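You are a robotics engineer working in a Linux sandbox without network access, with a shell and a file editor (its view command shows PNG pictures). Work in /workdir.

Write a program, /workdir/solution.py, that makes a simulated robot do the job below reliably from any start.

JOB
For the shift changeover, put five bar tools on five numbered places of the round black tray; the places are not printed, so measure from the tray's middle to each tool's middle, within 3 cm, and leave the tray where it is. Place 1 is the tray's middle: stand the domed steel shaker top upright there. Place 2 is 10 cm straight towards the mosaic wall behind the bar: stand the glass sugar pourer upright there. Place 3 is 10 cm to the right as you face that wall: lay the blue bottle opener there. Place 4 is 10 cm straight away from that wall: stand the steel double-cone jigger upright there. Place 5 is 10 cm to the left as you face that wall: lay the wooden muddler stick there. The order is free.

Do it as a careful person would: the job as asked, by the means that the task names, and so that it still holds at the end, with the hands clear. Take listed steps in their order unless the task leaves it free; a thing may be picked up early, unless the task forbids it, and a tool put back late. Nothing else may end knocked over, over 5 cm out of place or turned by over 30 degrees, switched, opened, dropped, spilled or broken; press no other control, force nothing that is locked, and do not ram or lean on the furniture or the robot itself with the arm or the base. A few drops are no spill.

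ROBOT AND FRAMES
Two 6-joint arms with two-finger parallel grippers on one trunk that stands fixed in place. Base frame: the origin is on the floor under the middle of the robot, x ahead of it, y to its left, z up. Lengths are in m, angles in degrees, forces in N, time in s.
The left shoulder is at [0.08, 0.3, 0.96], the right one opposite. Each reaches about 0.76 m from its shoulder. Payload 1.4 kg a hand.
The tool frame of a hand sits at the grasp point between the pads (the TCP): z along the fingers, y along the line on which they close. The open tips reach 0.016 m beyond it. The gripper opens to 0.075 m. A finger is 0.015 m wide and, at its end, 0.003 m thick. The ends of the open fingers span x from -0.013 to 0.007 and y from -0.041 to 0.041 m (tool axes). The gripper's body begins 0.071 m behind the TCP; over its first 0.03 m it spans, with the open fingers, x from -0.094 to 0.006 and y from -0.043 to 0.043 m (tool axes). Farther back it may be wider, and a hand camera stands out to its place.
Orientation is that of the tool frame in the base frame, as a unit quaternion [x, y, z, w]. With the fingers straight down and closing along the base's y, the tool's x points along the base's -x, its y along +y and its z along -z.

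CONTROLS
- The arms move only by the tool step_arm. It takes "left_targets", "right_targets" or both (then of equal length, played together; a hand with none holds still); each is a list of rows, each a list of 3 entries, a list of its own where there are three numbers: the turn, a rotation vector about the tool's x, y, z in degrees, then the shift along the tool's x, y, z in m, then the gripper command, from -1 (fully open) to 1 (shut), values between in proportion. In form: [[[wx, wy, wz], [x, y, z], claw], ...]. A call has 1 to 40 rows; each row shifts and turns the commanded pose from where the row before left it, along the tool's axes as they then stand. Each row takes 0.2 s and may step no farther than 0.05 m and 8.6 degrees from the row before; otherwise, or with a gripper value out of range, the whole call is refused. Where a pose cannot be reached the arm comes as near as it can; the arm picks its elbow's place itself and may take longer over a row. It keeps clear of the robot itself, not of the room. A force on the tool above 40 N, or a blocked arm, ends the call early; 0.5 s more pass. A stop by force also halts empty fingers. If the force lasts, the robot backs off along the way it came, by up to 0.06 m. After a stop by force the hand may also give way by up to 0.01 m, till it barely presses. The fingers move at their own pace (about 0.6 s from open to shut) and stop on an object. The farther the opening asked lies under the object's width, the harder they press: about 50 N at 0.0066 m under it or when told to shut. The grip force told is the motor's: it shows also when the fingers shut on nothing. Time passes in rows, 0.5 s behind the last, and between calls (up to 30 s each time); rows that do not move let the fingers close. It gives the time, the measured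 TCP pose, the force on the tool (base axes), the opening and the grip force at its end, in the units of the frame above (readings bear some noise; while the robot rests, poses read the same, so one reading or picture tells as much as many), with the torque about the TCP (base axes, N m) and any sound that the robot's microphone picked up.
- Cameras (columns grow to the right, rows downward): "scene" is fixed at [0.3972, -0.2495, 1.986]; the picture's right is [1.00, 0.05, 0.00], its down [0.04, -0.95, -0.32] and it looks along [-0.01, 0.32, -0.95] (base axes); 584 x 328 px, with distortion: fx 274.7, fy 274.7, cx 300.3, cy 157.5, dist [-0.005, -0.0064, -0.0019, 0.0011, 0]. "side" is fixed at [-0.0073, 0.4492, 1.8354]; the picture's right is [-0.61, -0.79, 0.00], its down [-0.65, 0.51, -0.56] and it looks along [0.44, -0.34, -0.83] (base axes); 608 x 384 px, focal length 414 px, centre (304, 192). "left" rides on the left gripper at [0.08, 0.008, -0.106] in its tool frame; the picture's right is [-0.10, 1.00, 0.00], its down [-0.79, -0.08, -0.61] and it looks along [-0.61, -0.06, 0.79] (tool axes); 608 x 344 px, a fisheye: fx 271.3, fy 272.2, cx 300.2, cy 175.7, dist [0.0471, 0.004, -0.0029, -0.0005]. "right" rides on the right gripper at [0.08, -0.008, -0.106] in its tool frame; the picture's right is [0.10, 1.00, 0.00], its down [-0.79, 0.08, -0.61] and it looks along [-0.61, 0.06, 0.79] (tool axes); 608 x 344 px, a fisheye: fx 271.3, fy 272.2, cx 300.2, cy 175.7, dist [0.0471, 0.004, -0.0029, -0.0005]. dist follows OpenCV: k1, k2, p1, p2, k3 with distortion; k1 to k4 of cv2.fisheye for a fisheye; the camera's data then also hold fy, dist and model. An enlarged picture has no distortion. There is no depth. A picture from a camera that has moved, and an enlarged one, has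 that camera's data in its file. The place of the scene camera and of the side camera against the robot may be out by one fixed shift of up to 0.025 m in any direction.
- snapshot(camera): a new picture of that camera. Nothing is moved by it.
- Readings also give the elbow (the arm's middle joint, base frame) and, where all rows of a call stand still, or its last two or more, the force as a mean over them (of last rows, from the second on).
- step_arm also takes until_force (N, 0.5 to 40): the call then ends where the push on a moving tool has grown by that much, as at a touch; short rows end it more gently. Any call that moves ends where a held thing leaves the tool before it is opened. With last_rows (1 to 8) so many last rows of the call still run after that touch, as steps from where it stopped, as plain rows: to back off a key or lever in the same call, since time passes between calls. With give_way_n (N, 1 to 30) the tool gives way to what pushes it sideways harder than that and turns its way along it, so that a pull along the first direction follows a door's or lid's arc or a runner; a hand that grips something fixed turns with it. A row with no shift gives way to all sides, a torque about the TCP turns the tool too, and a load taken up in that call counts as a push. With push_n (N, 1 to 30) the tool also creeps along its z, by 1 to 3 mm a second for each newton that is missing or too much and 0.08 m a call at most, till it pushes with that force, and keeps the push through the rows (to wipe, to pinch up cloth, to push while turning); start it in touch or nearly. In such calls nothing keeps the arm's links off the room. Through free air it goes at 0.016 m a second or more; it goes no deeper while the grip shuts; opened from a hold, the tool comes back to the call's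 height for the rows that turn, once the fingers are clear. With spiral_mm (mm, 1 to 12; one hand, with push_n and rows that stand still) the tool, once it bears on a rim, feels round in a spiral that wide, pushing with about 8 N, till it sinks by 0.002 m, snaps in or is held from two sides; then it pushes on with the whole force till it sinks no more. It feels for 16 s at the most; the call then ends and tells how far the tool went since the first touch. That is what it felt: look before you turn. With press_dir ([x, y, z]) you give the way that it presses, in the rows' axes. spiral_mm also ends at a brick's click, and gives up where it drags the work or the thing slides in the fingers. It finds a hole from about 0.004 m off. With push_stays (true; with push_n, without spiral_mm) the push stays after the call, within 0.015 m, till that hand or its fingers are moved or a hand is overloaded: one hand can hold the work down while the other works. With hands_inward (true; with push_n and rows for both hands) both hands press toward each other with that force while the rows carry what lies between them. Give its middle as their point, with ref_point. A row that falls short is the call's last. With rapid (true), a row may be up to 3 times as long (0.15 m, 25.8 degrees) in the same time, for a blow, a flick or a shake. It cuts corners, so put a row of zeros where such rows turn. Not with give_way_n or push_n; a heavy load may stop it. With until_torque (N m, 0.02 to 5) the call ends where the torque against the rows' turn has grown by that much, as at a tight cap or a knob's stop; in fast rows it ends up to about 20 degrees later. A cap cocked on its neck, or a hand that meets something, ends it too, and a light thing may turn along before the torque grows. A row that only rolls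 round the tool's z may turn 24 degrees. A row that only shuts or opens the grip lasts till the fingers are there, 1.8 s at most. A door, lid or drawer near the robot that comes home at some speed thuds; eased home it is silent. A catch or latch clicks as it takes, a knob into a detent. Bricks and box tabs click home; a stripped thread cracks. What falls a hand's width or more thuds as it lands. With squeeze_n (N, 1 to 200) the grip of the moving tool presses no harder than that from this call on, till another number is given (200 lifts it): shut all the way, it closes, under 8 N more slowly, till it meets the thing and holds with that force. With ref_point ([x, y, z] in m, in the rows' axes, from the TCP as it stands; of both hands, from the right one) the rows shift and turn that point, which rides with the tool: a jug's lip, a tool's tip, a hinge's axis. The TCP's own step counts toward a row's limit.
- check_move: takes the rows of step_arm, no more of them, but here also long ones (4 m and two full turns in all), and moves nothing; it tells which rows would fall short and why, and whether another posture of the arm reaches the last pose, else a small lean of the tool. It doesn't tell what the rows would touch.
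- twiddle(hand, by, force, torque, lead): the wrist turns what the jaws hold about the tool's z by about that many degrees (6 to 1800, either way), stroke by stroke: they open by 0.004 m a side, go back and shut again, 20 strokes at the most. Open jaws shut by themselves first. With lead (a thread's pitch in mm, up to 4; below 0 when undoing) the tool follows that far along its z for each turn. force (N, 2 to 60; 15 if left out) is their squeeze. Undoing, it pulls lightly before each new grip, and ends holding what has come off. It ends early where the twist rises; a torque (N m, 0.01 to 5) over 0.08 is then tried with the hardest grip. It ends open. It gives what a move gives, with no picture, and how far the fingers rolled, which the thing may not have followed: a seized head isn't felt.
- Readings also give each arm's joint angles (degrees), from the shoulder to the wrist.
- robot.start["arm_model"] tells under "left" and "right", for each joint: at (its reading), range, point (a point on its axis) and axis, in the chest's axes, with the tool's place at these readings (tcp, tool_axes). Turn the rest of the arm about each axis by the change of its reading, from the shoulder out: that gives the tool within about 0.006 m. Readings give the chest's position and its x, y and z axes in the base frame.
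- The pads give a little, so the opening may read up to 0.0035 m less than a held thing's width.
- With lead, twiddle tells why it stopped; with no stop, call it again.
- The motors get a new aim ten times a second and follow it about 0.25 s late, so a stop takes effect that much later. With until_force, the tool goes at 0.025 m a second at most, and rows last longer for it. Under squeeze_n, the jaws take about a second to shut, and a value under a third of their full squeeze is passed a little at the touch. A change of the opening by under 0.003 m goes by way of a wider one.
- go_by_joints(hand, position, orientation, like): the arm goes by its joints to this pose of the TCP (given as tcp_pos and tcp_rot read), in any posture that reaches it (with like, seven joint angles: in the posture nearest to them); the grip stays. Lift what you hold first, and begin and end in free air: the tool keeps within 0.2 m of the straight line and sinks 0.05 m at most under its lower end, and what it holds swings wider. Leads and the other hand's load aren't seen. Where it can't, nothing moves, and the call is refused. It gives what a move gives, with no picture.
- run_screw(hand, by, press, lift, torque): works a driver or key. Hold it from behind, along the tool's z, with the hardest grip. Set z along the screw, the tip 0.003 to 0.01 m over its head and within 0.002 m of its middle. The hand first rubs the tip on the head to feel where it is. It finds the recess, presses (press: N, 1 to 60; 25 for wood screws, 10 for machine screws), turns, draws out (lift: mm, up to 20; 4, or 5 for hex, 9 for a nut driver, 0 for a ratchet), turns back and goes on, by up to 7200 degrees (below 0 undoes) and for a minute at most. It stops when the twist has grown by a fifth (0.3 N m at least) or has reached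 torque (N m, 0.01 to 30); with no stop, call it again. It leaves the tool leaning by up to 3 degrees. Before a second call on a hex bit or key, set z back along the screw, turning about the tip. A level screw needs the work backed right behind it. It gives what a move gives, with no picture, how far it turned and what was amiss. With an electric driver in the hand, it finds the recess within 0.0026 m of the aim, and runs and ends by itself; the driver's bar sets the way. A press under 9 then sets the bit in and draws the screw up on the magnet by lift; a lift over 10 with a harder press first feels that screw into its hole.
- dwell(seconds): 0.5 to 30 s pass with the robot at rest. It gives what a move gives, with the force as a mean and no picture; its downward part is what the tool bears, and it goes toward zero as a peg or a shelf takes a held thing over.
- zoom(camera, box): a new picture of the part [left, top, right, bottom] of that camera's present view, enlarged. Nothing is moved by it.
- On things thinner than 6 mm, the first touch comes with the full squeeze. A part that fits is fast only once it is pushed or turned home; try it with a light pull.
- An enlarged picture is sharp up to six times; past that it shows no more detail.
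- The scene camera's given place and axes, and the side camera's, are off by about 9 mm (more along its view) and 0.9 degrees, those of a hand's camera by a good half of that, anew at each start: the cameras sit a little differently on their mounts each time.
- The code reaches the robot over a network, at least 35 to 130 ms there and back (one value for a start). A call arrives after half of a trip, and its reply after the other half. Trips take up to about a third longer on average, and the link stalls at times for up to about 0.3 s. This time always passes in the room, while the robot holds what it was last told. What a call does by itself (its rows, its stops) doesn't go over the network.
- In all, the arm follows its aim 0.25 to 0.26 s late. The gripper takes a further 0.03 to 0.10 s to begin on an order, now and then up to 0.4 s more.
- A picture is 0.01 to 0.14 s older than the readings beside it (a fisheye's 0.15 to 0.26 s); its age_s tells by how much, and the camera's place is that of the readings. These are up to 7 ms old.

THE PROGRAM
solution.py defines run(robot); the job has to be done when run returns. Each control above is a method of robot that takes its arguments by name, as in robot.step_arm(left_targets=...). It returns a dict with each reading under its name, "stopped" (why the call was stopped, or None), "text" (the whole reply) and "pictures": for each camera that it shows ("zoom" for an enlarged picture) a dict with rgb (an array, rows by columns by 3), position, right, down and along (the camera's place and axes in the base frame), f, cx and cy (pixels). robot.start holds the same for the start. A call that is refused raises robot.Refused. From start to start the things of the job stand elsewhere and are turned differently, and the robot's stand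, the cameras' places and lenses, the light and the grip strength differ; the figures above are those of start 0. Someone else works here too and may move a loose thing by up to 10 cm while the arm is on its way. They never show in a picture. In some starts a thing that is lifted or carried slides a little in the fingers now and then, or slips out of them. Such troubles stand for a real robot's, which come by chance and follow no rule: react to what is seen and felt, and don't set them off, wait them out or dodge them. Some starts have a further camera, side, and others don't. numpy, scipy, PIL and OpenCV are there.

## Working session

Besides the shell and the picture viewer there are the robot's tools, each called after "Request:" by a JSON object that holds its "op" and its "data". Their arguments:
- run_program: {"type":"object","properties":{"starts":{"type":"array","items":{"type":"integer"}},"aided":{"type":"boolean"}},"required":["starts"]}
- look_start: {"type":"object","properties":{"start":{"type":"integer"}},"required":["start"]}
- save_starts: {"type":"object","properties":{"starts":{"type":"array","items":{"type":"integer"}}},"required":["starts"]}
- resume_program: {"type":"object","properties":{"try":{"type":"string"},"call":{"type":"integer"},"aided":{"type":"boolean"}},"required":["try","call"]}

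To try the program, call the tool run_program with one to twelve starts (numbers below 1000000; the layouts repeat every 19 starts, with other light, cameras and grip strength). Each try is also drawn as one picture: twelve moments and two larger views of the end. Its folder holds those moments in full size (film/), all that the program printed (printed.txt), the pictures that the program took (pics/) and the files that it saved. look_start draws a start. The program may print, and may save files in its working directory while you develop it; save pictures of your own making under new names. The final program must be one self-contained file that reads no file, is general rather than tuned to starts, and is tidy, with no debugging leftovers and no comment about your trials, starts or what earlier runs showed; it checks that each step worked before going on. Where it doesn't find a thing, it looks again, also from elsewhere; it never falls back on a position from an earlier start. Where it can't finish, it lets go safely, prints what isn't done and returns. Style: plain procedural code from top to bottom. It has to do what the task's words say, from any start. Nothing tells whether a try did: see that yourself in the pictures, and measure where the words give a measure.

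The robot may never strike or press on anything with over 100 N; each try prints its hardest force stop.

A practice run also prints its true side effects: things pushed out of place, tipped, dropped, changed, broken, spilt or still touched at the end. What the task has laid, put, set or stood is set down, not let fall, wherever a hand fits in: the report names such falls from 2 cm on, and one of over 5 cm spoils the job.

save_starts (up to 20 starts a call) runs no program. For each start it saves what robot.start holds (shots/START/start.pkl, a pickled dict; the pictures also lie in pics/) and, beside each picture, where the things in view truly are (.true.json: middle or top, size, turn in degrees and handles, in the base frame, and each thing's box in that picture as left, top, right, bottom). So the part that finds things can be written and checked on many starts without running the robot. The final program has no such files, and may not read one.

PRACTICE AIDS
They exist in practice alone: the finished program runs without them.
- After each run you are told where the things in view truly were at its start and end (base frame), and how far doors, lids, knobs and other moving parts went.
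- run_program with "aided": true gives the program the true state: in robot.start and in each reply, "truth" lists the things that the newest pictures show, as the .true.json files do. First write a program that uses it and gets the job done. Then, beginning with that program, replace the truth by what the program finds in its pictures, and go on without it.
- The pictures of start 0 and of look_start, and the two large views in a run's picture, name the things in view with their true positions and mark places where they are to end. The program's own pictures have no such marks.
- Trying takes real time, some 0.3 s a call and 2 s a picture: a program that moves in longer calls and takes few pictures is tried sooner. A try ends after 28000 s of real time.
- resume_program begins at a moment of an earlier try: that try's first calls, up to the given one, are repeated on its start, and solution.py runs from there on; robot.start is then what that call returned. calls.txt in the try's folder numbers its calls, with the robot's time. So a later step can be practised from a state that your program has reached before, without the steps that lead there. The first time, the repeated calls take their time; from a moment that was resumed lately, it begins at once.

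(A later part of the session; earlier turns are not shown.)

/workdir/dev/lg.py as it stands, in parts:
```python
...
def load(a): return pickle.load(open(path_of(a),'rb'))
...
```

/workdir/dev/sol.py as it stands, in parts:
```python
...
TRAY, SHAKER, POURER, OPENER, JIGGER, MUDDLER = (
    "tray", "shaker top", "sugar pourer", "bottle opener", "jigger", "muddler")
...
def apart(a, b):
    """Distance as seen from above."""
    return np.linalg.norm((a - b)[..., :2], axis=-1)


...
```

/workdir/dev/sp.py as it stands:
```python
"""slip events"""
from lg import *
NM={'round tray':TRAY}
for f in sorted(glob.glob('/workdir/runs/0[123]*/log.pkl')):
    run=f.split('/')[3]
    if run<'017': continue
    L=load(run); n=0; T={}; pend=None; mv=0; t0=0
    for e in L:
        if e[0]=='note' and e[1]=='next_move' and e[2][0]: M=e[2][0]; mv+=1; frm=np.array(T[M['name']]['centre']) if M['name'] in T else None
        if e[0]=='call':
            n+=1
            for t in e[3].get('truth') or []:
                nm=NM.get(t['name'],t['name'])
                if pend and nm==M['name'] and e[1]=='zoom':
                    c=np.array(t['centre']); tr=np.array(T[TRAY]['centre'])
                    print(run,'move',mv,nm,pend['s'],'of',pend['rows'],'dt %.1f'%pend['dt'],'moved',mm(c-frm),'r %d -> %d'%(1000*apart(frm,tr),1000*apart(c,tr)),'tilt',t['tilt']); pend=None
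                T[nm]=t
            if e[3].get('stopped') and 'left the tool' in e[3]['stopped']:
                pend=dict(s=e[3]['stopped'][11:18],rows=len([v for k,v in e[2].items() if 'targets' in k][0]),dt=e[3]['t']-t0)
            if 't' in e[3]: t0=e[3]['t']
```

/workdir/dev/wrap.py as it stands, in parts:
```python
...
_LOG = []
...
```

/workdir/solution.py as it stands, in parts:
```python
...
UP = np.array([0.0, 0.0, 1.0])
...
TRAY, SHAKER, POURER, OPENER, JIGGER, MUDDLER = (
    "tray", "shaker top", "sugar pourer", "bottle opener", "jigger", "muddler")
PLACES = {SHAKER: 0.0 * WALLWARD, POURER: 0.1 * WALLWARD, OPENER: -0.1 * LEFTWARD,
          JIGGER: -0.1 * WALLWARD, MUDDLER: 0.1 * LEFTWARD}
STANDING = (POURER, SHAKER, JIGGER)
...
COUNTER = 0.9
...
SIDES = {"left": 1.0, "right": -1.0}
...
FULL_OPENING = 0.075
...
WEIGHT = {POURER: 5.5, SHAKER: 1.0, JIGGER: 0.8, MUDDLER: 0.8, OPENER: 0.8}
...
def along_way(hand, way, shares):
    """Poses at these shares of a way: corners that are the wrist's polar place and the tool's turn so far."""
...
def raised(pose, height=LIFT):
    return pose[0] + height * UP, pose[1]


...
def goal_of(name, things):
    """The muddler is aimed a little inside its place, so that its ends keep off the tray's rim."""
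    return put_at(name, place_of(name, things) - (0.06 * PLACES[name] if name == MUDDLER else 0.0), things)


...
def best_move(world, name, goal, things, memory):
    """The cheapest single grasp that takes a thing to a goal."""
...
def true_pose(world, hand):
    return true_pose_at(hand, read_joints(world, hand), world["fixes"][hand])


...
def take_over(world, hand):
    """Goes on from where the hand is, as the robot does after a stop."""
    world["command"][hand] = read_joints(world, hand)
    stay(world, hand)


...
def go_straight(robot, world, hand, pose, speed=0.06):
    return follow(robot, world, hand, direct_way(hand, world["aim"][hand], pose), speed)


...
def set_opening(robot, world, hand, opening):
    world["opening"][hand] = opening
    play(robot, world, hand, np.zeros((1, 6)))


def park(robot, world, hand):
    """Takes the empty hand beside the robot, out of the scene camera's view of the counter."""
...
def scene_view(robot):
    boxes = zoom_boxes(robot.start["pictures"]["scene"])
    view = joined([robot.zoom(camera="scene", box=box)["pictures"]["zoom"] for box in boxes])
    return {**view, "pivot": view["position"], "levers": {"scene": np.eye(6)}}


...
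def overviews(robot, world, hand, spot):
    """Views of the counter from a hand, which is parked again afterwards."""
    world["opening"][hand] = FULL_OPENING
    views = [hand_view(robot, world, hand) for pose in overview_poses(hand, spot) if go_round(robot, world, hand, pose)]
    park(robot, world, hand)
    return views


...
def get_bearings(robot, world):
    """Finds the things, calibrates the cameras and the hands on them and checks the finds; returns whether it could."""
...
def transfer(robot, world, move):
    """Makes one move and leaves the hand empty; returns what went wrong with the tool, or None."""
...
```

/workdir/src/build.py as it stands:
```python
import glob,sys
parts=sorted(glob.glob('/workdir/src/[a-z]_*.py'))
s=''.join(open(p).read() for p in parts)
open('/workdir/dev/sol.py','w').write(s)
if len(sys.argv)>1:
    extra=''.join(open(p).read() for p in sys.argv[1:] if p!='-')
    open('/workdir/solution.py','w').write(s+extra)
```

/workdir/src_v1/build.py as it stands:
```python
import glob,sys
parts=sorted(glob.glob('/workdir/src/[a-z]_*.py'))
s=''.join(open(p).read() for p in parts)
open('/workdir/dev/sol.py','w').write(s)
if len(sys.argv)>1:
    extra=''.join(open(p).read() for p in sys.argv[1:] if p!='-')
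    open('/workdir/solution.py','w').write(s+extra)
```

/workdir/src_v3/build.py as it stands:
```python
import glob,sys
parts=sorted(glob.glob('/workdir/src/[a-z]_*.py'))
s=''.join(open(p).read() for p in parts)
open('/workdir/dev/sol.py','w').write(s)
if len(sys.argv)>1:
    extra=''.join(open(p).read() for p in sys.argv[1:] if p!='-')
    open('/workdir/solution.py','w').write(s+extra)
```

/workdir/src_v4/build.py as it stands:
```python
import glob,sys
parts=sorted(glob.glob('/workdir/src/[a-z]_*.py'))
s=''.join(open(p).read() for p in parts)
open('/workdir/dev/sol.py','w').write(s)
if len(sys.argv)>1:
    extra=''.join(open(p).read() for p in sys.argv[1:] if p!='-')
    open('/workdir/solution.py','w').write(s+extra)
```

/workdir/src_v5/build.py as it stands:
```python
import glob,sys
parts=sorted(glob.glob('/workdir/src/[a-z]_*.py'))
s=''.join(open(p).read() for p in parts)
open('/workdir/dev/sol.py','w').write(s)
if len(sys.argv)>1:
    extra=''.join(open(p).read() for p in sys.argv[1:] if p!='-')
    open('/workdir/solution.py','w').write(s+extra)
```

View /workdir/runs/027_start122/film.png

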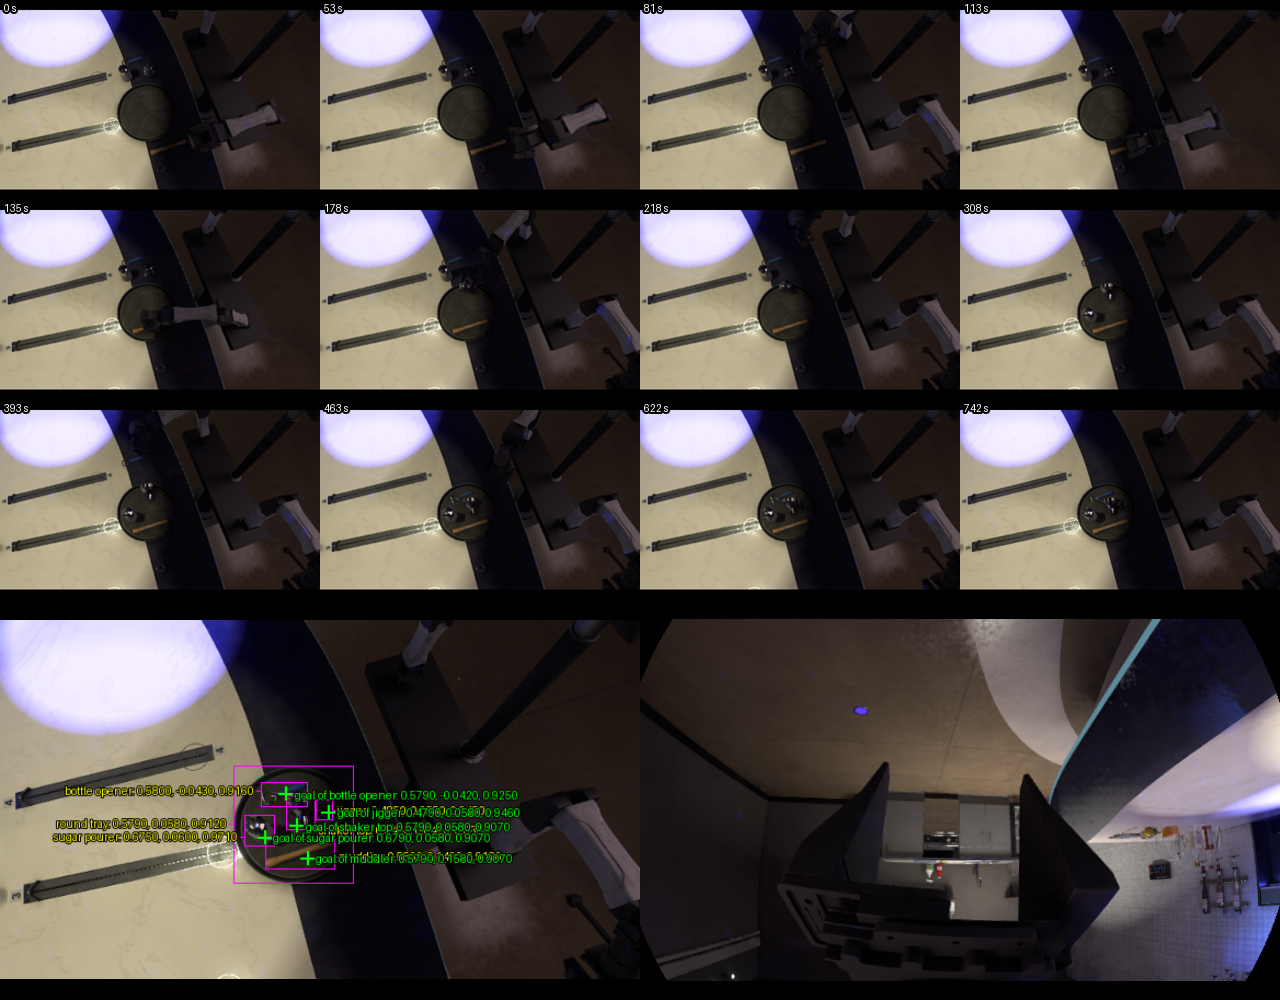

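```bash
cd /workdir/dev; python sp.py; cd ../runs/027_start122/pics; ls | grep png | tr '\n' ' '
```

```text
017_start2 move 1 bottle opener row 13  of 29 dt 3.1 moved [-25 77 -1] r 538 -> 459 tilt 18
018_start15 move 3 sugar pourer row 10  of 24 dt 2.5 moved [1 -4 0] r 266 -> 270 tilt 0
019_start41 move 2 muddler row 9 ( of 13 dt 2.3 moved [-20 -27 0] r 231 -> 201 tilt 36
020_start58 move 2 muddler row 16  of 16 dt 4.1 moved [-111 -200 1] r 289 -> 64 tilt 162
020_start61 move 4 shaker top row 10  of 24 dt 2.4 moved [6 20 0] r 333 -> 312 tilt 0
022_start72 move 1 sugar pourer row 9 ( of 22 dt 2.4 moved [-3 4 0] r 266 -> 263 tilt 0
022_start74 move 1 muddler row 10  of 13 dt 2.6 moved [4 -40 0] r 245 -> 205 tilt 18
023_start76 move 4 shaker top row 10  of 25 dt 2.6 moved [7 25 0] r 385 -> 359 tilt 0
023_start85 move 3 sugar pourer row 7 ( of 7 dt 2.6 moved [12 40 0] r 308 -> 273 tilt 0
024_start91 move 7 bottle opener row 13  of 24 dt 3.0 moved [40 119 -1] r 497 -> 378 tilt 18
024_start93 move 7 bottle opener row 11  of 16 dt 2.7 moved [-14 45 -1] r 315 -> 268 tilt 18
025_start101 move 2 sugar pourer row 13  of 21 dt 3.1 moved [-3 81 0] r 323 -> 252 tilt 0
025_start102 move 3 sugar pourer row 11  of 19 dt 2.8 moved [-1 27 0] r 260 -> 233 tilt 0
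025_start102 move 5 shaker top row 12  of 22 dt 3.0 moved [30 71 0] r 324 -> 249 tilt 0
025_start96 move 2 muddler row 10  of 16 dt 2.3 moved [-20 -35 0] r 289 -> 249 tilt 0
000_left.png 000_right.png 000_scene.png 000_side.png 009_zoom.png 010_zoom.png 011_zoom.png 012_zoom.png 013_zoom.png 014_zoom.png 015_zoom.png 016_zoom.png 019_left.png 021_left.png 024_left.png 030_right.png 032_right.png 035_right.png 039_zoom.png 041_zoom.png 042_zoom.png 043_zoom.png 044_zoom.png 045_zoom.png 046_zoom.png 047_zoom.png 050_left.png 068_zoom.png 069_zoom.png 070_zoom.png 071_zoom.png 072_zoom.png 073_zoom.png 074_zoom.png 075_zoom.png 078_right.png 092_zoom.png 093_zoom.png 094_zoom.png 095_zoom.png 096_zoom.png 097_zoom.png 099_zoom.png 100_zoom.png 102_left.png 105_left.png 107_left.png 112_right.png 114_right.png 116_right.png 120_zoom.png 121_zoom.png 122_zoom.png 123_zoom.png 124_zoom.png 125_zoom.png 126_zoom.png 127_zoom.png 130_right.png 146_zoom.png 147_zoom.png 148_zoom.png 149_zoom.png 150_zoom.png 151_zoom.png 152_zoom.png 153_zoom.png 155_left.png 157_left.png 160_left.png 164_right.png 167_right.png 169_right.png 172_zoom.png 173_zoom.png 174_zoom.png 175_zoom.png 176_zoom.png 177_zoom.png 178_zoom.png 179_zoom.png 182_right.png 197_zoom.png 198_zoom.png 199_zoom.png 200_zoom.png 201_zoom.png 202_zoom.png 203_zoom.png 204_zoom.png 207_left.png 209_left.png 211_left.png 215_right.png 218_right.png 220_right.png 223_zoom.png 224_zoom.png 225_zoom.png 226_zoom.png 227_zoom.png 228_zoom.png 229_zoom.png 230_zoom.png 233_left.png 235_left.png 237_left.png 241_right.png 243_right.png 246_right.png 249_zoom.png 250_zoom.png 251_zoom.png 252_zoom.png 253_zoom.png 254_zoom.png 255_zoom.png 256_zoom.png 259_left.png 277_zoom.png 278_zoom.png 279_zoom.png 280_zoom.png 281_zoom.png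 282_zoom.png 283_zoom.png 284_zoom.png 286_left.png 288_left.png 290_left.png 294_right.png 297_right.png 299_right.png 302_zoom.png 303_zoom.png 304_zoom.png 305_zoom.png 306_zoom.png 307_zoom.png 308_zoom.png 309_zoom.png 312_left.png 314_left.png 316_left.png 320_right.png 322_right.png 324_right.png 327_zoom.png 328_zoom.png 329_zoom.png 330_zoom.png 331_zoom.png 332_zoom.png 333_zoom.png 334_zoom.png 
```

```bash
cd /workdir/runs/027_start122/pics; python - <<'E'
import cv2,numpy as np
def g(n):
    im=cv2.imread(n); im=cv2.resize(im,(608,344)); return (255*(im/255.)**0.55).astype(np.uint8)
ns=['105_left.png','107_left.png','112_right.png','114_right.png','314_left.png','322_right.png']
cv2.imwrite('/workdir/v/a.png',np.vstack([np.hstack([g(n) for n in ns[i:i+2]]) for i in (0,2,4)]))
E
```

```text
(no output)
```

View /workdir/v/a.png

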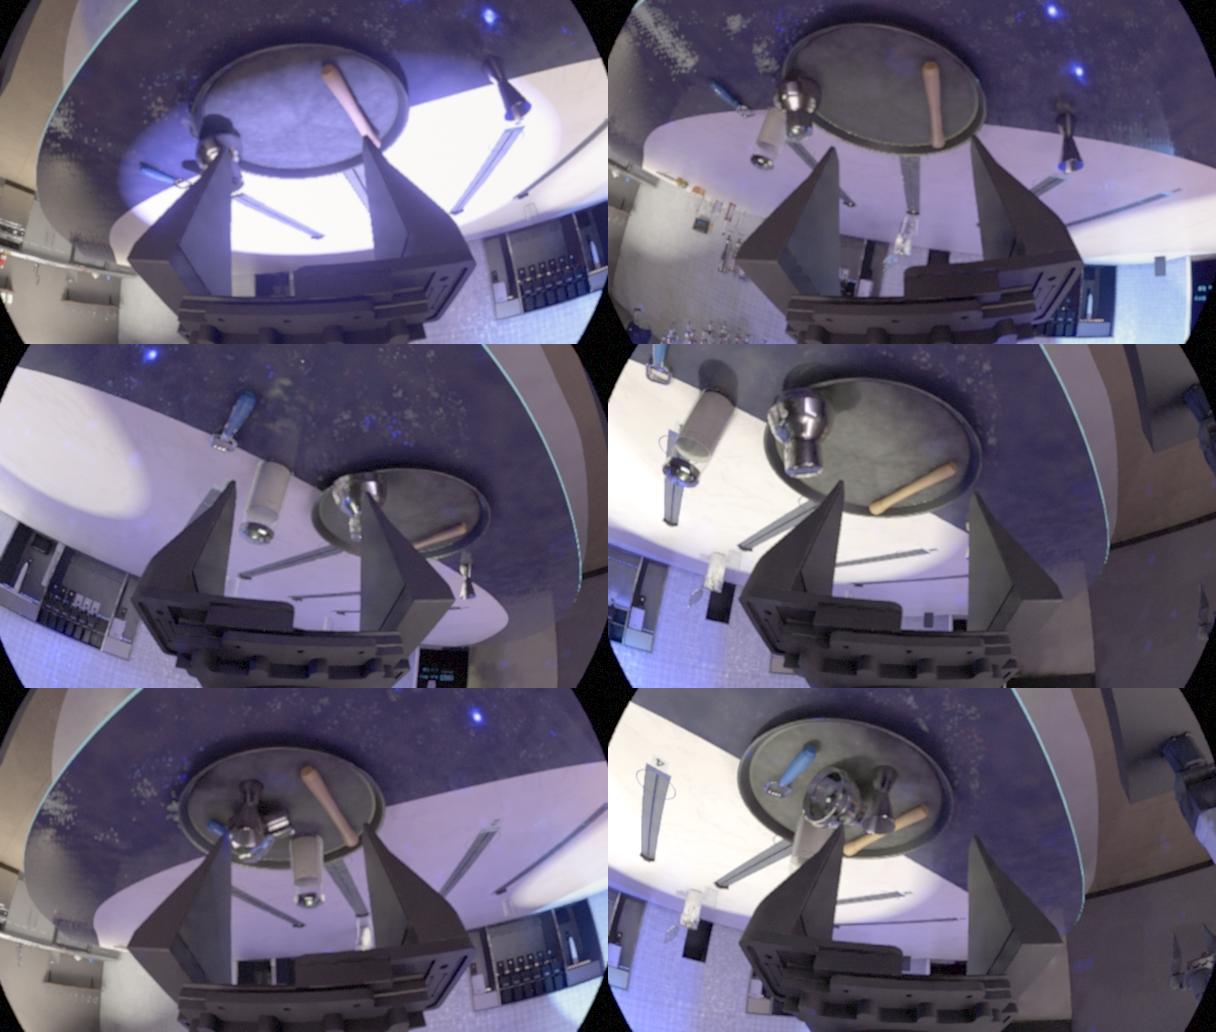

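```bash
cd /workdir/dev; cat lg.py; ls; python - <<'E'
from lg import *
NM={'round tray':TRAY}
for f in sorted(glob.glob('/workdir/runs/023*/log.pkl')):
    run=f.split('/')[3]; L=load(run); T={}; pend=None;n=0
    for e in L:
        if e[0]=='note' and e[1]=='drop': pend=e[2]
        if e[0]=='call':
            n+=1
            for t in e[3].get('truth') or []:
                nm=NM.get(t['name'],t['name']); T[nm]=t
                if pend and nm==pend[0] and e[1]=='zoom':
                    print(run,n,pend[0],'r %.3f'%pend[1],'-> r %.3f'%apart(np.array(t['centre']),np.array(T[TRAY]['centre'])),{k:t[k] for k in t if k not in('name','box')}); pend=None
E
```

```text
import pickle,sys,glob,numpy as np,cv2
from sol import *
np.set_printoptions(linewidth=220,precision=1,suppress=True)
def mm(v): return '['+' '.join('%d'%round(x*1000) for x in v)+']'
def f1(v): return '['+' '.join('%.0f'%x for x in v)+']'
def path_of(a): return sorted(glob.glob(f'/workdir/runs/{a}*/log.pkl' if '_' not in a else f'/workdir/runs/{a}/log.pkl'))[-1]
def load(a): return pickle.load(open(path_of(a),'rb'))
def unslim(r):
    r=dict(r); r['pictures']={c:{**p,'rgb':cv2.imdecode(np.frombuffer(p['rgb'],np.uint8),1)} for c,p in r['pictures'].items()}; return r
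def show(L,lo=0,hi=9999,moves=True):
    n=0; last=None
    for e in L:
        if e[0]=='call':
            n+=1
            if 't' in e[3]: last=e[3]
        if not lo<=n<=hi: continue
        if e[0]=='refused': print('REFUSED',e[1],e[3])
        if e[0]=='call':
            r=e[3]; odd=[k for k in r if 'reach' in k or 'sound' in k or 'heard' in k]
            if r.get('stopped') or odd: print(n,e[1],'STOP',r.get('stopped'),[(k,r[k]) for k in odd])
            if e[1]=='step_arm' and moves:
                h='left' if 'left_targets' in e[2] else 'right'; rows=e[2][h+'_targets']
                if len(rows)==1: print(n,h,'claw %.2f'%rows[0][2],'w',r[h+'_gripper_width'],'grip',r[h+'_finger_force'],'F',f1(r[h+'_contact_force']))
        if e[0]=='note':
            k,v=e[1],e[2]
            if k=='follow' and moves: print(n,' t%.0f'%last['t'],v[0][0],'aim',mm(v[1][0]),'err',mm(v[2][0]-v[1][0]),'rot %.1f'%np.degrees(Rotation.from_matrix(v[2][1].T@v[1][1]).magnitude()),'trim',np.degrees(v[3]),'dq',np.degrees(v[6]-v[5]),'F',f1(last[v[0]+'_contact_force']),'w %.1f'%(last[v[0]+'_gripper_width']*1000),'' if v[4] else 'FAILED')
            if k=='next_move' and v[0]: m=v[0]; print(n,'MOVE',m['name'],m['hand'],'tilt %.0f'%np.degrees(np.arccos(-m['pick'][1][2,2])),'cost %.1f'%m['cost'],mm(m['pick'][0]),mm(m['place'][0]),'%.0fs'%e[3])
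            if k=='find_close_up': print(n,'LOOK',v[0],'%.2f'%v[2][0],'shift',mm(v[2][1]['middle']-v[1]['middle']),'yaw %.0f'%np.degrees(yaw_of(v[2][1]['axis'])))
            if k=='search_from_hands': print(n,'HANDSEARCH',' '.join('%s %s'%(a[:4],mm(t['middle'][:2])) for a,t in v.items()),'%.0fs'%e[3])
            if k=='survey': print(n,'SURVEY',' '.join('%s %s'%(a[:4],mm(t['middle'][:2])) for a,t in v.items()),'%.0fs'%e[3])
            if k=='find' and (v[1][0]<0.7 or not moves and 0): print(n,'  find',v[0],'%.2f'%v[1][0],mm(v[1][1]['middle']))
            if k=='calibrate': print(n,'CAL %.2f'%v[0],*[np.degrees(v[2][a]) for a in SIDES],' '.join('%s %s'%(a[:4],mm(t['middle'][:2])) for a,t in v[1].items()))
            if k in('find_way','look_closely','grip','carry') and not v: print(n,k,'FAILED')
if __name__=='__main__':
    a=sys.argv[2:]
    show(load(sys.argv[1]),int(a[0]) if a else 0,int(a[1]) if a else 9999,bool(a))
ana1.pkl
ana1.py
bl.py
ca.py
cal0.pkl
cal1.pkl
cands.pkl
clean_v1.py
col.py
common.py
cs.py
cu.py
det.py
det2.py
det3.py
e1.py
e2.py
ed.py
ex5.py
ex5b.py
ex5c.py
ex5d.py
exp5.py
exp6.py
explore1.py
explore2.py
explore3.py
explore4.py
fa.py
fa2.py
fo.py
fp.py
fp2.py
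fp3.py
fs.py
gp.py
j55.py
jt.py
kin.py
lg.py
ls.py
mkc.py
model.py
mos.py
mv.py
mv0.pkl
mv1.pkl
mv1.py
mv2.py
mv3.py
o0
o0.old
o1
o1.old
p0
p1
pr.py
proj.py
pv0.pkl
pv1.pkl
reach.py
rim.py
s61.py
sl.py
sol.py
sp.py
st.py
sv.py
sv2.py
sv3.py
syn.py
syn2.py
t0.py
t1.py
t2.py
t3.pkl
t3.py
tc.py
te.py
te0.pkl
te1.pkl
te2.py
tf.py
tf2.py
tf3.py
tp.py
tt.py
tw.py
vis.py
wrap.py
wrap_drop.py
023_start75 98 shaker top r 0.159 -> r 0.138 {'centre': [0.442, 0.008, 0.961], 'size': [0.086, 0.084, 0.093], 'yaw': 15.0, 'tilt': 25, 'foot_top_z': [0.9, 1.023], 'handles': [[0.44, 0.02, 0.99]]}
023_start76 114 sugar pourer r 0.136 -> r 0.047 {'centre': [0.53, -0.019, 0.935], 'size': [0.068, 0.068, 0.135], 'yaw': -152.0, 'tilt': 93, 'foot_top_z': [0.893, 0.976]}
023_start77 78 muddler r 0.180 -> r 0.190 {'centre': [0.533, 0.29, 0.913], 'size': [0.205, 0.028, 0.028], 'yaw': -10.0, 'tilt': 72, 'foot_top_z': [0.895, 0.931], 'handles': [[0.492, 0.295, 0.912]]}
023_start78 116 sugar pourer r 0.136 -> r 0.117 {'centre': [0.566, 0.05, 0.971], 'size': [0.068, 0.068, 0.135], 'yaw': -137.0, 'tilt': 0, 'foot_top_z': [0.904, 1.039]}
023_start79 78 sugar pourer r 0.173 -> r 0.281 {'centre': [0.659, -0.159, 0.931], 'size': [0.068, 0.068, 0.135], 'yaw': 3.0, 'tilt': 93, 'foot_top_z': [0.889, 0.972]}
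023_start80 164 jigger r 0.178 -> r 0.256 {'centre': [0.483, 0.525, 0.92], 'size': [0.044, 0.042, 0.088], 'yaw': 5.0, 'tilt': 88, 'foot_top_z': [0.893, 0.948]}
023_start81 79 sugar pourer r 0.138 -> r 0.105 {'centre': [0.623, 0.076, 0.971], 'size': [0.068, 0.068, 0.135], 'yaw': 169.0, 'tilt': 0, 'foot_top_z': [0.904, 1.039]}
023_start82 147 jigger r 0.191 -> r 0.300 {'centre': [0.493, 0.336, 0.92], 'size': [0.044, 0.042, 0.088], 'yaw': 143.0, 'tilt': 88, 'foot_top_z': [0.893, 0.948]}
023_start83 147 bottle opener r 0.185 -> r 0.197 {'centre': [0.591, -0.125, 0.912], 'size': [0.14, 0.041, 0.023], 'yaw': -21.0, 'tilt': 0, 'foot_top_z': [0.9, 0.923], 'handles': [[0.562, -0.113, 0.911]]}
023_start84 114 bottle opener r 0.186 -> r 0.210 {'centre': [0.603, -0.151, 0.912], 'size': [0.14, 0.041, 0.023], 'yaw': 4.0, 'tilt': 0, 'foot_top_z': [0.9, 0.923], 'handles': [[0.572, -0.153, 0.911]]}
023_start85 110 sugar pourer r 0.162 -> r 0.274 {'centre': [0.592, -0.119, 0.967], 'size': [0.068, 0.068, 0.135], 'yaw': 153.0, 'tilt': 0, 'foot_top_z': [0.9, 1.035]}
023_start86 125 bottle opener r 0.162 -> r 0.137 {'centre': [0.549, -0.238, 0.916], 'size': [0.14, 0.041, 0.023], 'yaw': -1.0, 'tilt': 0, 'foot_top_z': [0.904, 0.927], 'handles': [[0.518, -0.237, 0.915]]}
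```

```bash
cd /workdir; cp solution.py dev/clean_v2.py; rm -rf src_v6; cp -r src src_v6
cat > dev/wrap_collect.py <<'E'


# ======== development only: let the standing things go at the rim and photograph how they come to rest
_play = play
_open_at = [None]
def play(robot, world, hand, rows):
    if _open_at[0] is None: return _play(robot, world, hand, rows)
    k, width = _open_at[0]; _open_at[0] = None
    claws = [1.0 if i < len(rows) - k else 1 - 2 * width / FULL_OPENING for i in range(len(rows))]
    world["reading"] = robot.step_arm(**{hand + "_targets": [[r[:3], r[3:], c] for r, c in zip(rows.tolist(), claws)]})
    world["opening"][hand] = width
    take_over(world, hand)
    return False
def carry(robot, world, hand, name, way):
    rng = world["rng"]
    r = rng.uniform(*{SHAKER: (0.125, 0.205), POURER: (0.14, 0.19), JIGGER: (0.145, 0.18)}[name])
    k = int(rng.choice([2, 4, 5]))
    poses = along_way(hand, way, np.linspace(0, 1, 200))
    i = np.argmax(apart(poses[0], world['things'][TRAY]['middle']) < r - {2: 0, 4: 0.012, 5: 0.025}[k])
    world["trim"][hand], world["load"][hand] = np.zeros(6), WEIGHT[name]
    go_straight(robot, world, hand, world["aim"][hand], 0.04)
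    for j in (i // 4, i // 2):
        go_straight(robot, world, hand, (poses[0][j], poses[1][j]), 0.11)
    _open_at[0] = (k, min(0.075, world["reading"][hand + "_gripper_width"] + 0.012))
    go_straight(robot, world, hand, (poses[0][i], poses[1][i]), 0.11)
    world["opening"][hand] = 0.075
    set_opening(robot, world, hand, 0.075)
    _LOG.append(('note', 'drop', (name, r, k, true_pose(world, hand)[0]), 0))
    return False
def _run(robot):
    world = {"reading": robot.start, "things": {}, "misses": {name: [] for name in PLACES},
             "fixes": dict.fromkeys(["scene", *SIDES], np.zeros(6)), "fingers": dict.fromkeys(SIDES, np.zeros(3)),
             "command": {}, "aim": {}, "trim": {}, "load": {}, "opening": dict.fromkeys(SIDES, FULL_OPENING),
             "random": np.random.default_rng(0), "rng": np.random.default_rng(int(_tm.time() * 1000) % 100000)}
    for hand in SIDES:
        take_over(world, hand)
        pose = world["aim"][hand]
        go_straight(robot, world, hand, raised(pose, max(0.0, COUNTER + 0.095 - pose[0][2])), 0.12)
        park(robot, world, hand)
    get_bearings(robot, world)
    left = list(world["rng"].permutation(STANDING)); T = {}
    for _ in range(5):
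        things = world["things"]
        moves = [m for m in (best_move(world, str(n), goal_of(n, things), things, {}) for n in left if n in things) if np.isfinite(m["cost"])]
        if not moves: break
        move = moves[0]; name = move["name"]
        trouble = transfer(robot, world, move)
        park(robot, world, move["hand"])
        n0 = len(_LOG)
        scene_view(robot)
        if "slipped" in trouble:
            left.remove(name)
            spot = np.r_[world["rng"].uniform((0.5, -0.15), (0.6, 0.15)), COUNTER]
            for hand in SIDES: overviews(robot, world, hand, spot)
        for e in _LOG[n0:]:
            if e[0] == 'call':
                for t in e[3].get('truth') or []: T[t['name']] = t
        if "slipped" in trouble:
            _LOG.append(('note', 'sample', _cp.deepcopy((name, n0, T[name], things, world["fixes"], world["fingers"])), 0))
            print(name[:6], 'r %.3f' % apart(np.array(T[name]['centre']), things[TRAY]['middle']), 'tilt', T[name]['tilt'], 'call', sum(e[0] == 'call' for e in _LOG[:n0]), end=' | ')
        for n in STANDING:
            if n in T and (n == name or n not in left): things[n] = {"middle": np.array(T[n]['centre']), "axis": UP}
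E
cd src; python build.py ../dev/wrap.py ../dev/wrap_collect.py
```

```text
(no output)
```

Request:
{"op": "run_program", "data": {"starts": [131,132,133,134,135,136,137,138,139,140,141,142], "aided": true}}

```text
start 131: the program ran to its end; ended at 369 s after 160 calls; force stops 0; side effects: sugar pourer tipped; jigger tipped; sugar pourer was dropped, not set down; jigger was dropped, not set down; jigger was let fall 6 cm into its place; picture: runs/028_start131/film.png
truly, at the start (base frame, m): shaker top middle [0.42, -0.11, 0.946], turned -90.0 degrees; round tray middle [0.483, 0.123, 0.912], turned -90.0 degrees; sugar pourer middle [0.677, -0.182, 0.967], turned -35.0 degrees; bottle opener middle [0.545, -0.186, 0.912], turned 0.0 degrees; jigger middle [0.501, 0.59, 0.944], turned 116.0 degrees; muddler middle [0.478, 0.368, 0.914], turned 0.0 degrees
truly, at the end (base frame, m): shaker top middle [0.437, -0.041, 0.97], turned -81.0 degrees; round tray middle [0.483, 0.123, 0.912], turned -90.0 degrees; sugar pourer middle [0.69, -0.07, 0.931], turned 53.0 degrees; bottle opener middle [0.545, -0.186, 0.912], turned 0.0 degrees; jigger middle [0.415, 0.219, 0.925], turned -178.0 degrees; muddler middle [0.478, 0.368, 0.914], turned 0.0 degrees
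jigger r 0.120 tilt 88 call 54 | shaker r 0.169 tilt 0 call 94 | sugar  r 0.280 tilt 93 call 136 |

start 132: the program ran to its end; ended at 374 s after 159 calls; force stops 0; side effects: sugar pourer tipped; jigger tipped; sugar pourer was dropped, not set down; jigger was dropped, not set down; jigger was let fall 7 cm into its place; picture: runs/028_start132/film.png
truly, at the start (base frame, m): shaker top middle [0.474, -0.104, 0.946], turned 10.0 degrees; round tray middle [0.419, 0.144, 0.912], turned -90.0 degrees; sugar pourer middle [0.694, -0.036, 0.967], turned 76.0 degrees; bottle opener middle [0.563, -0.277, 0.912], turned 0.0 degrees; jigger middle [0.601, 0.516, 0.944], turned 94.0 degrees; muddler middle [0.616, 0.405, 0.914], turned 0.0 degrees
truly, at the end (base frame, m): shaker top middle [0.474, -0.017, 0.97], turned 15.0 degrees; round tray middle [0.419, 0.144, 0.912], turned -90.0 degrees; sugar pourer middle [0.665, 0.024, 0.931], turned 62.0 degrees; bottle opener middle [0.563, -0.277, 0.912], turned 0.0 degrees; jigger middle [0.438, 0.248, 0.924], turned 163.0 degrees; muddler middle [0.616, 0.405, 0.914], turned 0.0 degrees
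sugar  r 0.270 tilt 93 call 55 | shaker r 0.168 tilt 0 call 95 | jigger r 0.107 tilt 88 call 135 |

start 133: the program ran to its end; ended at 365 s after 158 calls; force stops 0; side effects: sugar pourer tipped; jigger tipped; cocktail shaker lid was dropped, not set down; sugar pourer was dropped, not set down; shaker top was let fall 4 cm into its place; jigger was let fall 3 cm into its place; picture: runs/028_start133/film.png
truly, at the start (base frame, m): shaker top middle [0.401, -0.261, 0.946], turned 151.0 degrees; round tray middle [0.527, 0.028, 0.912], turned -90.0 degrees; sugar pourer middle [0.514, -0.212, 0.967], turned 91.0 degrees; bottle opener middle [0.499, -0.364, 0.912], turned 0.0 degrees; jigger middle [0.499, 0.541, 0.944], turned -11.0 degrees; muddler middle [0.521, 0.391, 0.914], turned 0.0 degrees
truly, at the end (base frame, m): shaker top middle [0.36, -0.259, 0.934], turned 141.0 degrees; round tray middle [0.527, 0.028, 0.912], turned -90.0 degrees; sugar pourer middle [0.538, -0.248, 0.931], turned -163.0 degrees; bottle opener middle [0.499, -0.364, 0.912], turned 0.0 degrees; jigger middle [0.544, 0.27, 0.92], turned -29.0 degrees; muddler middle [0.521, 0.391, 0.914], turned 0.0 degrees
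jigger r 0.243 tilt 88 call 54 | shaker r 0.332 tilt 104 call 94 | sugar  r 0.275 tilt 93 call 134 |

start 134: the program ran to its end; ended at 364 s after 158 calls; force stops 0; side effects: sugar pourer tipped; jigger tipped; sugar pourer was dropped, not set down; shaker top was let fall 3 cm into its place; picture: runs/028_start134/film.png
truly, at the start (base frame, m): shaker top middle [0.505, -0.155, 0.946], turned -44.0 degrees; round tray middle [0.485, 0.106, 0.912], turned -90.0 degrees; sugar pourer middle [0.734, -0.088, 0.967], turned -174.0 degrees; bottle opener middle [0.529, -0.372, 0.912], turned 0.0 degrees; jigger middle [0.454, 0.34, 0.944], turned 107.0 degrees; muddler middle [0.604, 0.37, 0.914], turned 0.0 degrees
truly, at the end (base frame, m): shaker top middle [0.511, -0.118, 0.946], turned -42.0 degrees; round tray middle [0.485, 0.106, 0.912], turned -90.0 degrees; sugar pourer middle [0.724, -0.069, 0.931], turned -125.0 degrees; bottle opener middle [0.529, -0.372, 0.912], turned 0.0 degrees; jigger middle [0.457, 0.199, 0.924], turned -177.0 degrees; muddler middle [0.604, 0.37, 0.914], turned 0.0 degrees
sugar  r 0.292 tilt 93 call 54 | jigger r 0.100 tilt 88 call 94 | shaker r 0.223 tilt 0 call 134 |

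start 135: the program ran to its end; ended at 393 s after 165 calls; force stops 0; side effects: sugar pourer tipped; jigger tipped; jigger was dropped, not set down; sugar pourer was dropped, not set down; jigger was let fall 7 cm into its place; picture: runs/028_start135/film.png
truly, at the start (base frame, m): shaker top middle [0.507, -0.153, 0.946], turned 44.0 degrees; round tray middle [0.476, 0.127, 0.912], turned -90.0 degrees; sugar pourer middle [0.649, -0.229, 0.967], turned -172.0 degrees; bottle opener middle [0.528, -0.409, 0.912], turned 0.0 degrees; jigger middle [0.622, 0.547, 0.944], turned -95.0 degrees; muddler middle [0.561, 0.379, 0.914], turned 0.0 degrees
truly, at the end (base frame, m): shaker top middle [0.474, 0.074, 0.938], turned -16.0 degrees; round tray middle [0.476, 0.127, 0.912], turned -90.0 degrees; sugar pourer middle [0.628, -0.117, 0.931], turned -150.0 degrees; bottle opener middle [0.528, -0.409, 0.912], turned 0.0 degrees; jigger middle [0.474, 0.225, 0.924], turned -176.0 degrees; muddler middle [0.561, 0.379, 0.914], turned 0.0 degrees
sugar  r 0.285 tilt 93 call 58 | shaker r 0.052 tilt 104 call 99 | jigger r 0.099 tilt 88 call 141 |

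start 136: the program ran to its end; ended at 356 s after 148 calls; force stops 0; side effects: jigger tipped; jigger was dropped, not set down; cocktail shaker lid was dropped, not set down; shaker top was let fall 4 cm into its place; jigger was let fall 7 cm into its place; picture: runs/028_start136/film.png
truly, at the start (base frame, m): shaker top middle [0.408, -0.197, 0.946], turned -145.0 degrees; round tray middle [0.513, 0.081, 0.912], turned -90.0 degrees; sugar pourer middle [0.649, -0.158, 0.967], turned 103.0 degrees; bottle opener middle [0.485, -0.369, 0.912], turned 0.0 degrees; jigger middle [0.464, 0.424, 0.944], turned 88.0 degrees; muddler middle [0.558, 0.308, 0.914], turned 0.0 degrees
truly, at the end (base frame, m): shaker top middle [0.413, -0.105, 0.957], turned -72.0 degrees; round tray middle [0.513, 0.081, 0.912], turned -90.0 degrees; sugar pourer middle [0.639, -0.15, 0.967], turned 105.0 degrees; bottle opener middle [0.485, -0.369, 0.912], turned 0.0 degrees; jigger middle [0.46, 0.152, 0.924], turned 29.0 degrees; muddler middle [0.558, 0.308, 0.914], turned 0.0 degrees
shaker r 0.211 tilt 25 call 50 | jigger r 0.091 tilt 89 call 88 | sugar  r 0.261 tilt 0 call 126 |

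start 137: the program ran to its end; ended at 372 s after 148 calls; force stops 0; side effects: jigger tipped; jigger was dropped, not set down; jigger was let fall 7 cm into its place; picture: runs/028_start137/film.png
truly, at the start (base frame, m): shaker top middle [0.458, -0.048, 0.946], turned -98.0 degrees; round tray middle [0.54, 0.275, 0.912], turned -90.0 degrees; sugar pourer middle [0.669, -0.069, 0.967], turned -29.0 degrees; bottle opener middle [0.463, -0.207, 0.912], turned 0.0 degrees; jigger middle [0.545, 0.681, 0.944], turned 86.0 degrees; muddler middle [0.426, 0.575, 0.914], turned 0.0 degrees
truly, at the end (base frame, m): shaker top middle [0.492, 0.065, 0.946], turned -112.0 degrees; round tray middle [0.539, 0.277, 0.912], turned -90.0 degrees; sugar pourer middle [0.632, 0.085, 0.967], turned -29.0 degrees; bottle opener middle [0.463, -0.207, 0.912], turned 0.0 degrees; jigger middle [0.503, 0.353, 0.924], turned -23.0 degrees; muddler middle [0.426, 0.575, 0.914], turned 0.0 degrees
jigger r 0.086 tilt 88 call 50 | sugar  r 0.210 tilt 0 call 88 | shaker r 0.216 tilt 0 call 126 |

start 138: the program ran to its end; ended at 356 s after 148 calls; force stops 0; side effects: sugar pourer tipped; jigger tipped; sugar pourer was dropped, not set down; jigger was dropped, not set down; jigger was let fall 5 cm into its place; picture: runs/028_start138/film.png
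truly, at the start (base frame, m): shaker top middle [0.476, -0.11, 0.946], turned -84.0 degrees; round tray middle [0.542, 0.144, 0.912], turned -90.0 degrees; sugar pourer middle [0.622, -0.251, 0.967], turned 143.0 degrees; bottle opener middle [0.513, -0.373, 0.912], turned 0.0 degrees; jigger middle [0.582, 0.558, 0.944], turned 58.0 degrees; muddler middle [0.592, 0.391, 0.914], turned 0.0 degrees
truly, at the end (base frame, m): shaker top middle [0.478, -0.141, 0.934], turned 40.0 degrees; round tray middle [0.542, 0.144, 0.912], turned -90.0 degrees; sugar pourer middle [0.727, -0.067, 0.931], turned -130.0 degrees; bottle opener middle [0.513, -0.373, 0.912], turned 0.0 degrees; jigger middle [0.519, 0.403, 0.93], turned -14.0 degrees; muddler middle [0.592, 0.391, 0.914], turned 0.0 degrees
sugar  r 0.279 tilt 93 call 50 | shaker r 0.295 tilt 104 call 88 | jigger r 0.258 tilt 101 call 126 |

start 139: the program ran to its end; ended at 364 s after 153 calls; force stops 0; side effects: sugar pourer tipped; jigger tipped; sugar pourer was dropped, not set down; jigger was dropped, not set down; shaker top was let fall 4 cm into its place; jigger was let fall 5 cm into its place; picture: runs/028_start139/film.png
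truly, at the start (base frame, m): shaker top middle [0.48, -0.21, 0.946], turned 12.0 degrees; round tray middle [0.549, 0.041, 0.912], turned -90.0 degrees; sugar pourer middle [0.695, -0.248, 0.967], turned -65.0 degrees; bottle opener middle [0.499, -0.439, 0.912], turned 0.0 degrees; jigger middle [0.545, 0.431, 0.944], turned 59.0 degrees; muddler middle [0.572, 0.246, 0.914], turned 0.0 degrees
truly, at the end (base frame, m): shaker top middle [0.529, -0.076, 0.95], turned 71.0 degrees; round tray middle [0.549, 0.041, 0.912], turned -90.0 degrees; sugar pourer middle [0.691, -0.191, 0.931], turned 43.0 degrees; bottle opener middle [0.499, -0.439, 0.912], turned 0.0 degrees; jigger middle [0.519, 0.123, 0.924], turned 22.0 degrees; muddler middle [0.572, 0.246, 0.914], turned 0.0 degrees
sugar  r 0.270 tilt 93 call 52 | jigger r 0.089 tilt 88 call 91 | shaker r 0.119 tilt 0 call 130 |

start 140: the program ran to its end; ended at 380 s after 160 calls; force stops 0; side effects: sugar pourer tipped; jigger tipped; sugar pourer was dropped, not set down; jigger was dropped, not set down; jigger was let fall 5 cm into its place; picture: runs/028_start140/film.png
truly, at the start (base frame, m): shaker top middle [0.425, -0.195, 0.946], turned 168.0 degrees; round tray middle [0.61, 0.071, 0.912], turned -90.0 degrees; sugar pourer middle [0.641, -0.188, 0.967], turned 122.0 degrees; bottle opener middle [0.476, -0.412, 0.912], turned 0.0 degrees; jigger middle [0.482, 0.442, 0.944], turned 74.0 degrees; muddler middle [0.526, 0.384, 0.914], turned 0.0 degrees
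truly, at the end (base frame, m): shaker top middle [0.533, -0.041, 0.961], turned -175.0 degrees; round tray middle [0.61, 0.071, 0.912], turned -90.0 degrees; sugar pourer middle [0.747, -0.165, 0.931], turned -132.0 degrees; bottle opener middle [0.476, -0.412, 0.912], turned 0.0 degrees; jigger middle [0.564, 0.156, 0.924], turned 27.0 degrees; muddler middle [0.526, 0.384, 0.914], turned 0.0 degrees
shaker r 0.137 tilt 24 call 55 | jigger r 0.100 tilt 89 call 95 | sugar  r 0.271 tilt 93 call 136 |

start 141: the program ran to its end; ended at 365 s after 155 calls; force stops 0; side effects: sugar pourer tipped; jigger tipped; jigger was dropped, not set down; sugar pourer was dropped, not set down; jigger was let fall 6 cm into its place; picture: runs/028_start141/film.png
truly, at the start (base frame, m): shaker top middle [0.491, -0.178, 0.946], turned 10.0 degrees; round tray middle [0.579, 0.058, 0.912], turned -90.0 degrees; sugar pourer middle [0.635, -0.195, 0.967], turned -155.0 degrees; bottle opener middle [0.571, -0.296, 0.912], turned 0.0 degrees; jigger middle [0.596, 0.375, 0.944], turned 64.0 degrees; muddler middle [0.525, 0.291, 0.914], turned 0.0 degrees
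truly, at the end (base frame, m): shaker top middle [0.501, -0.14, 0.957], turned 12.0 degrees; round tray middle [0.579, 0.059, 0.912], turned -90.0 degrees; sugar pourer middle [0.719, -0.187, 0.931], turned -153.0 degrees; bottle opener middle [0.571, -0.296, 0.912], turned 0.0 degrees; jigger middle [0.65, 0.244, 0.92], turned 81.0 degrees; muddler middle [0.525, 0.291, 0.914], turned 0.0 degrees
sugar  r 0.280 tilt 93 call 52 | shaker r 0.213 tilt 24 call 93 | jigger r 0.199 tilt 88 call 132 |

start 142: the program ran to its end; ended at 401 s after 170 calls; force stops 0; side effects: jigger tipped; jigger was dropped, not set down; jigger was let fall 5 cm into its place; picture: runs/028_start142/film.png
truly, at the start (base frame, m): shaker top middle [0.468, -0.203, 0.946], turned 175.0 degrees; round tray middle [0.498, 0.138, 0.912], turned -90.0 degrees; sugar pourer middle [0.58, -0.159, 0.967], turned 144.0 degrees; bottle opener middle [0.666, -0.265, 0.912], turned 0.0 degrees; jigger middle [0.678, 0.498, 0.944], turned 149.0 degrees; muddler middle [0.646, 0.386, 0.914], turned 0.0 degrees
truly, at the end (base frame, m): shaker top middle [0.472, -0.263, 0.934], turned -81.0 degrees; round tray middle [0.498, 0.139, 0.912], turned -90.0 degrees; sugar pourer middle [0.548, -0.071, 0.967], turned 141.0 degrees; bottle opener middle [0.666, -0.265, 0.912], turned 0.0 degrees; jigger middle [0.577, 0.394, 0.932], turned 114.0 degrees; muddler middle [0.646, 0.408, 0.913], turned 0.0 degrees
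sugar  r 0.213 tilt 0 call 54 | shaker r 0.401 tilt 104 call 106 | jigger r 0.267 tilt 71 call 146 |
```

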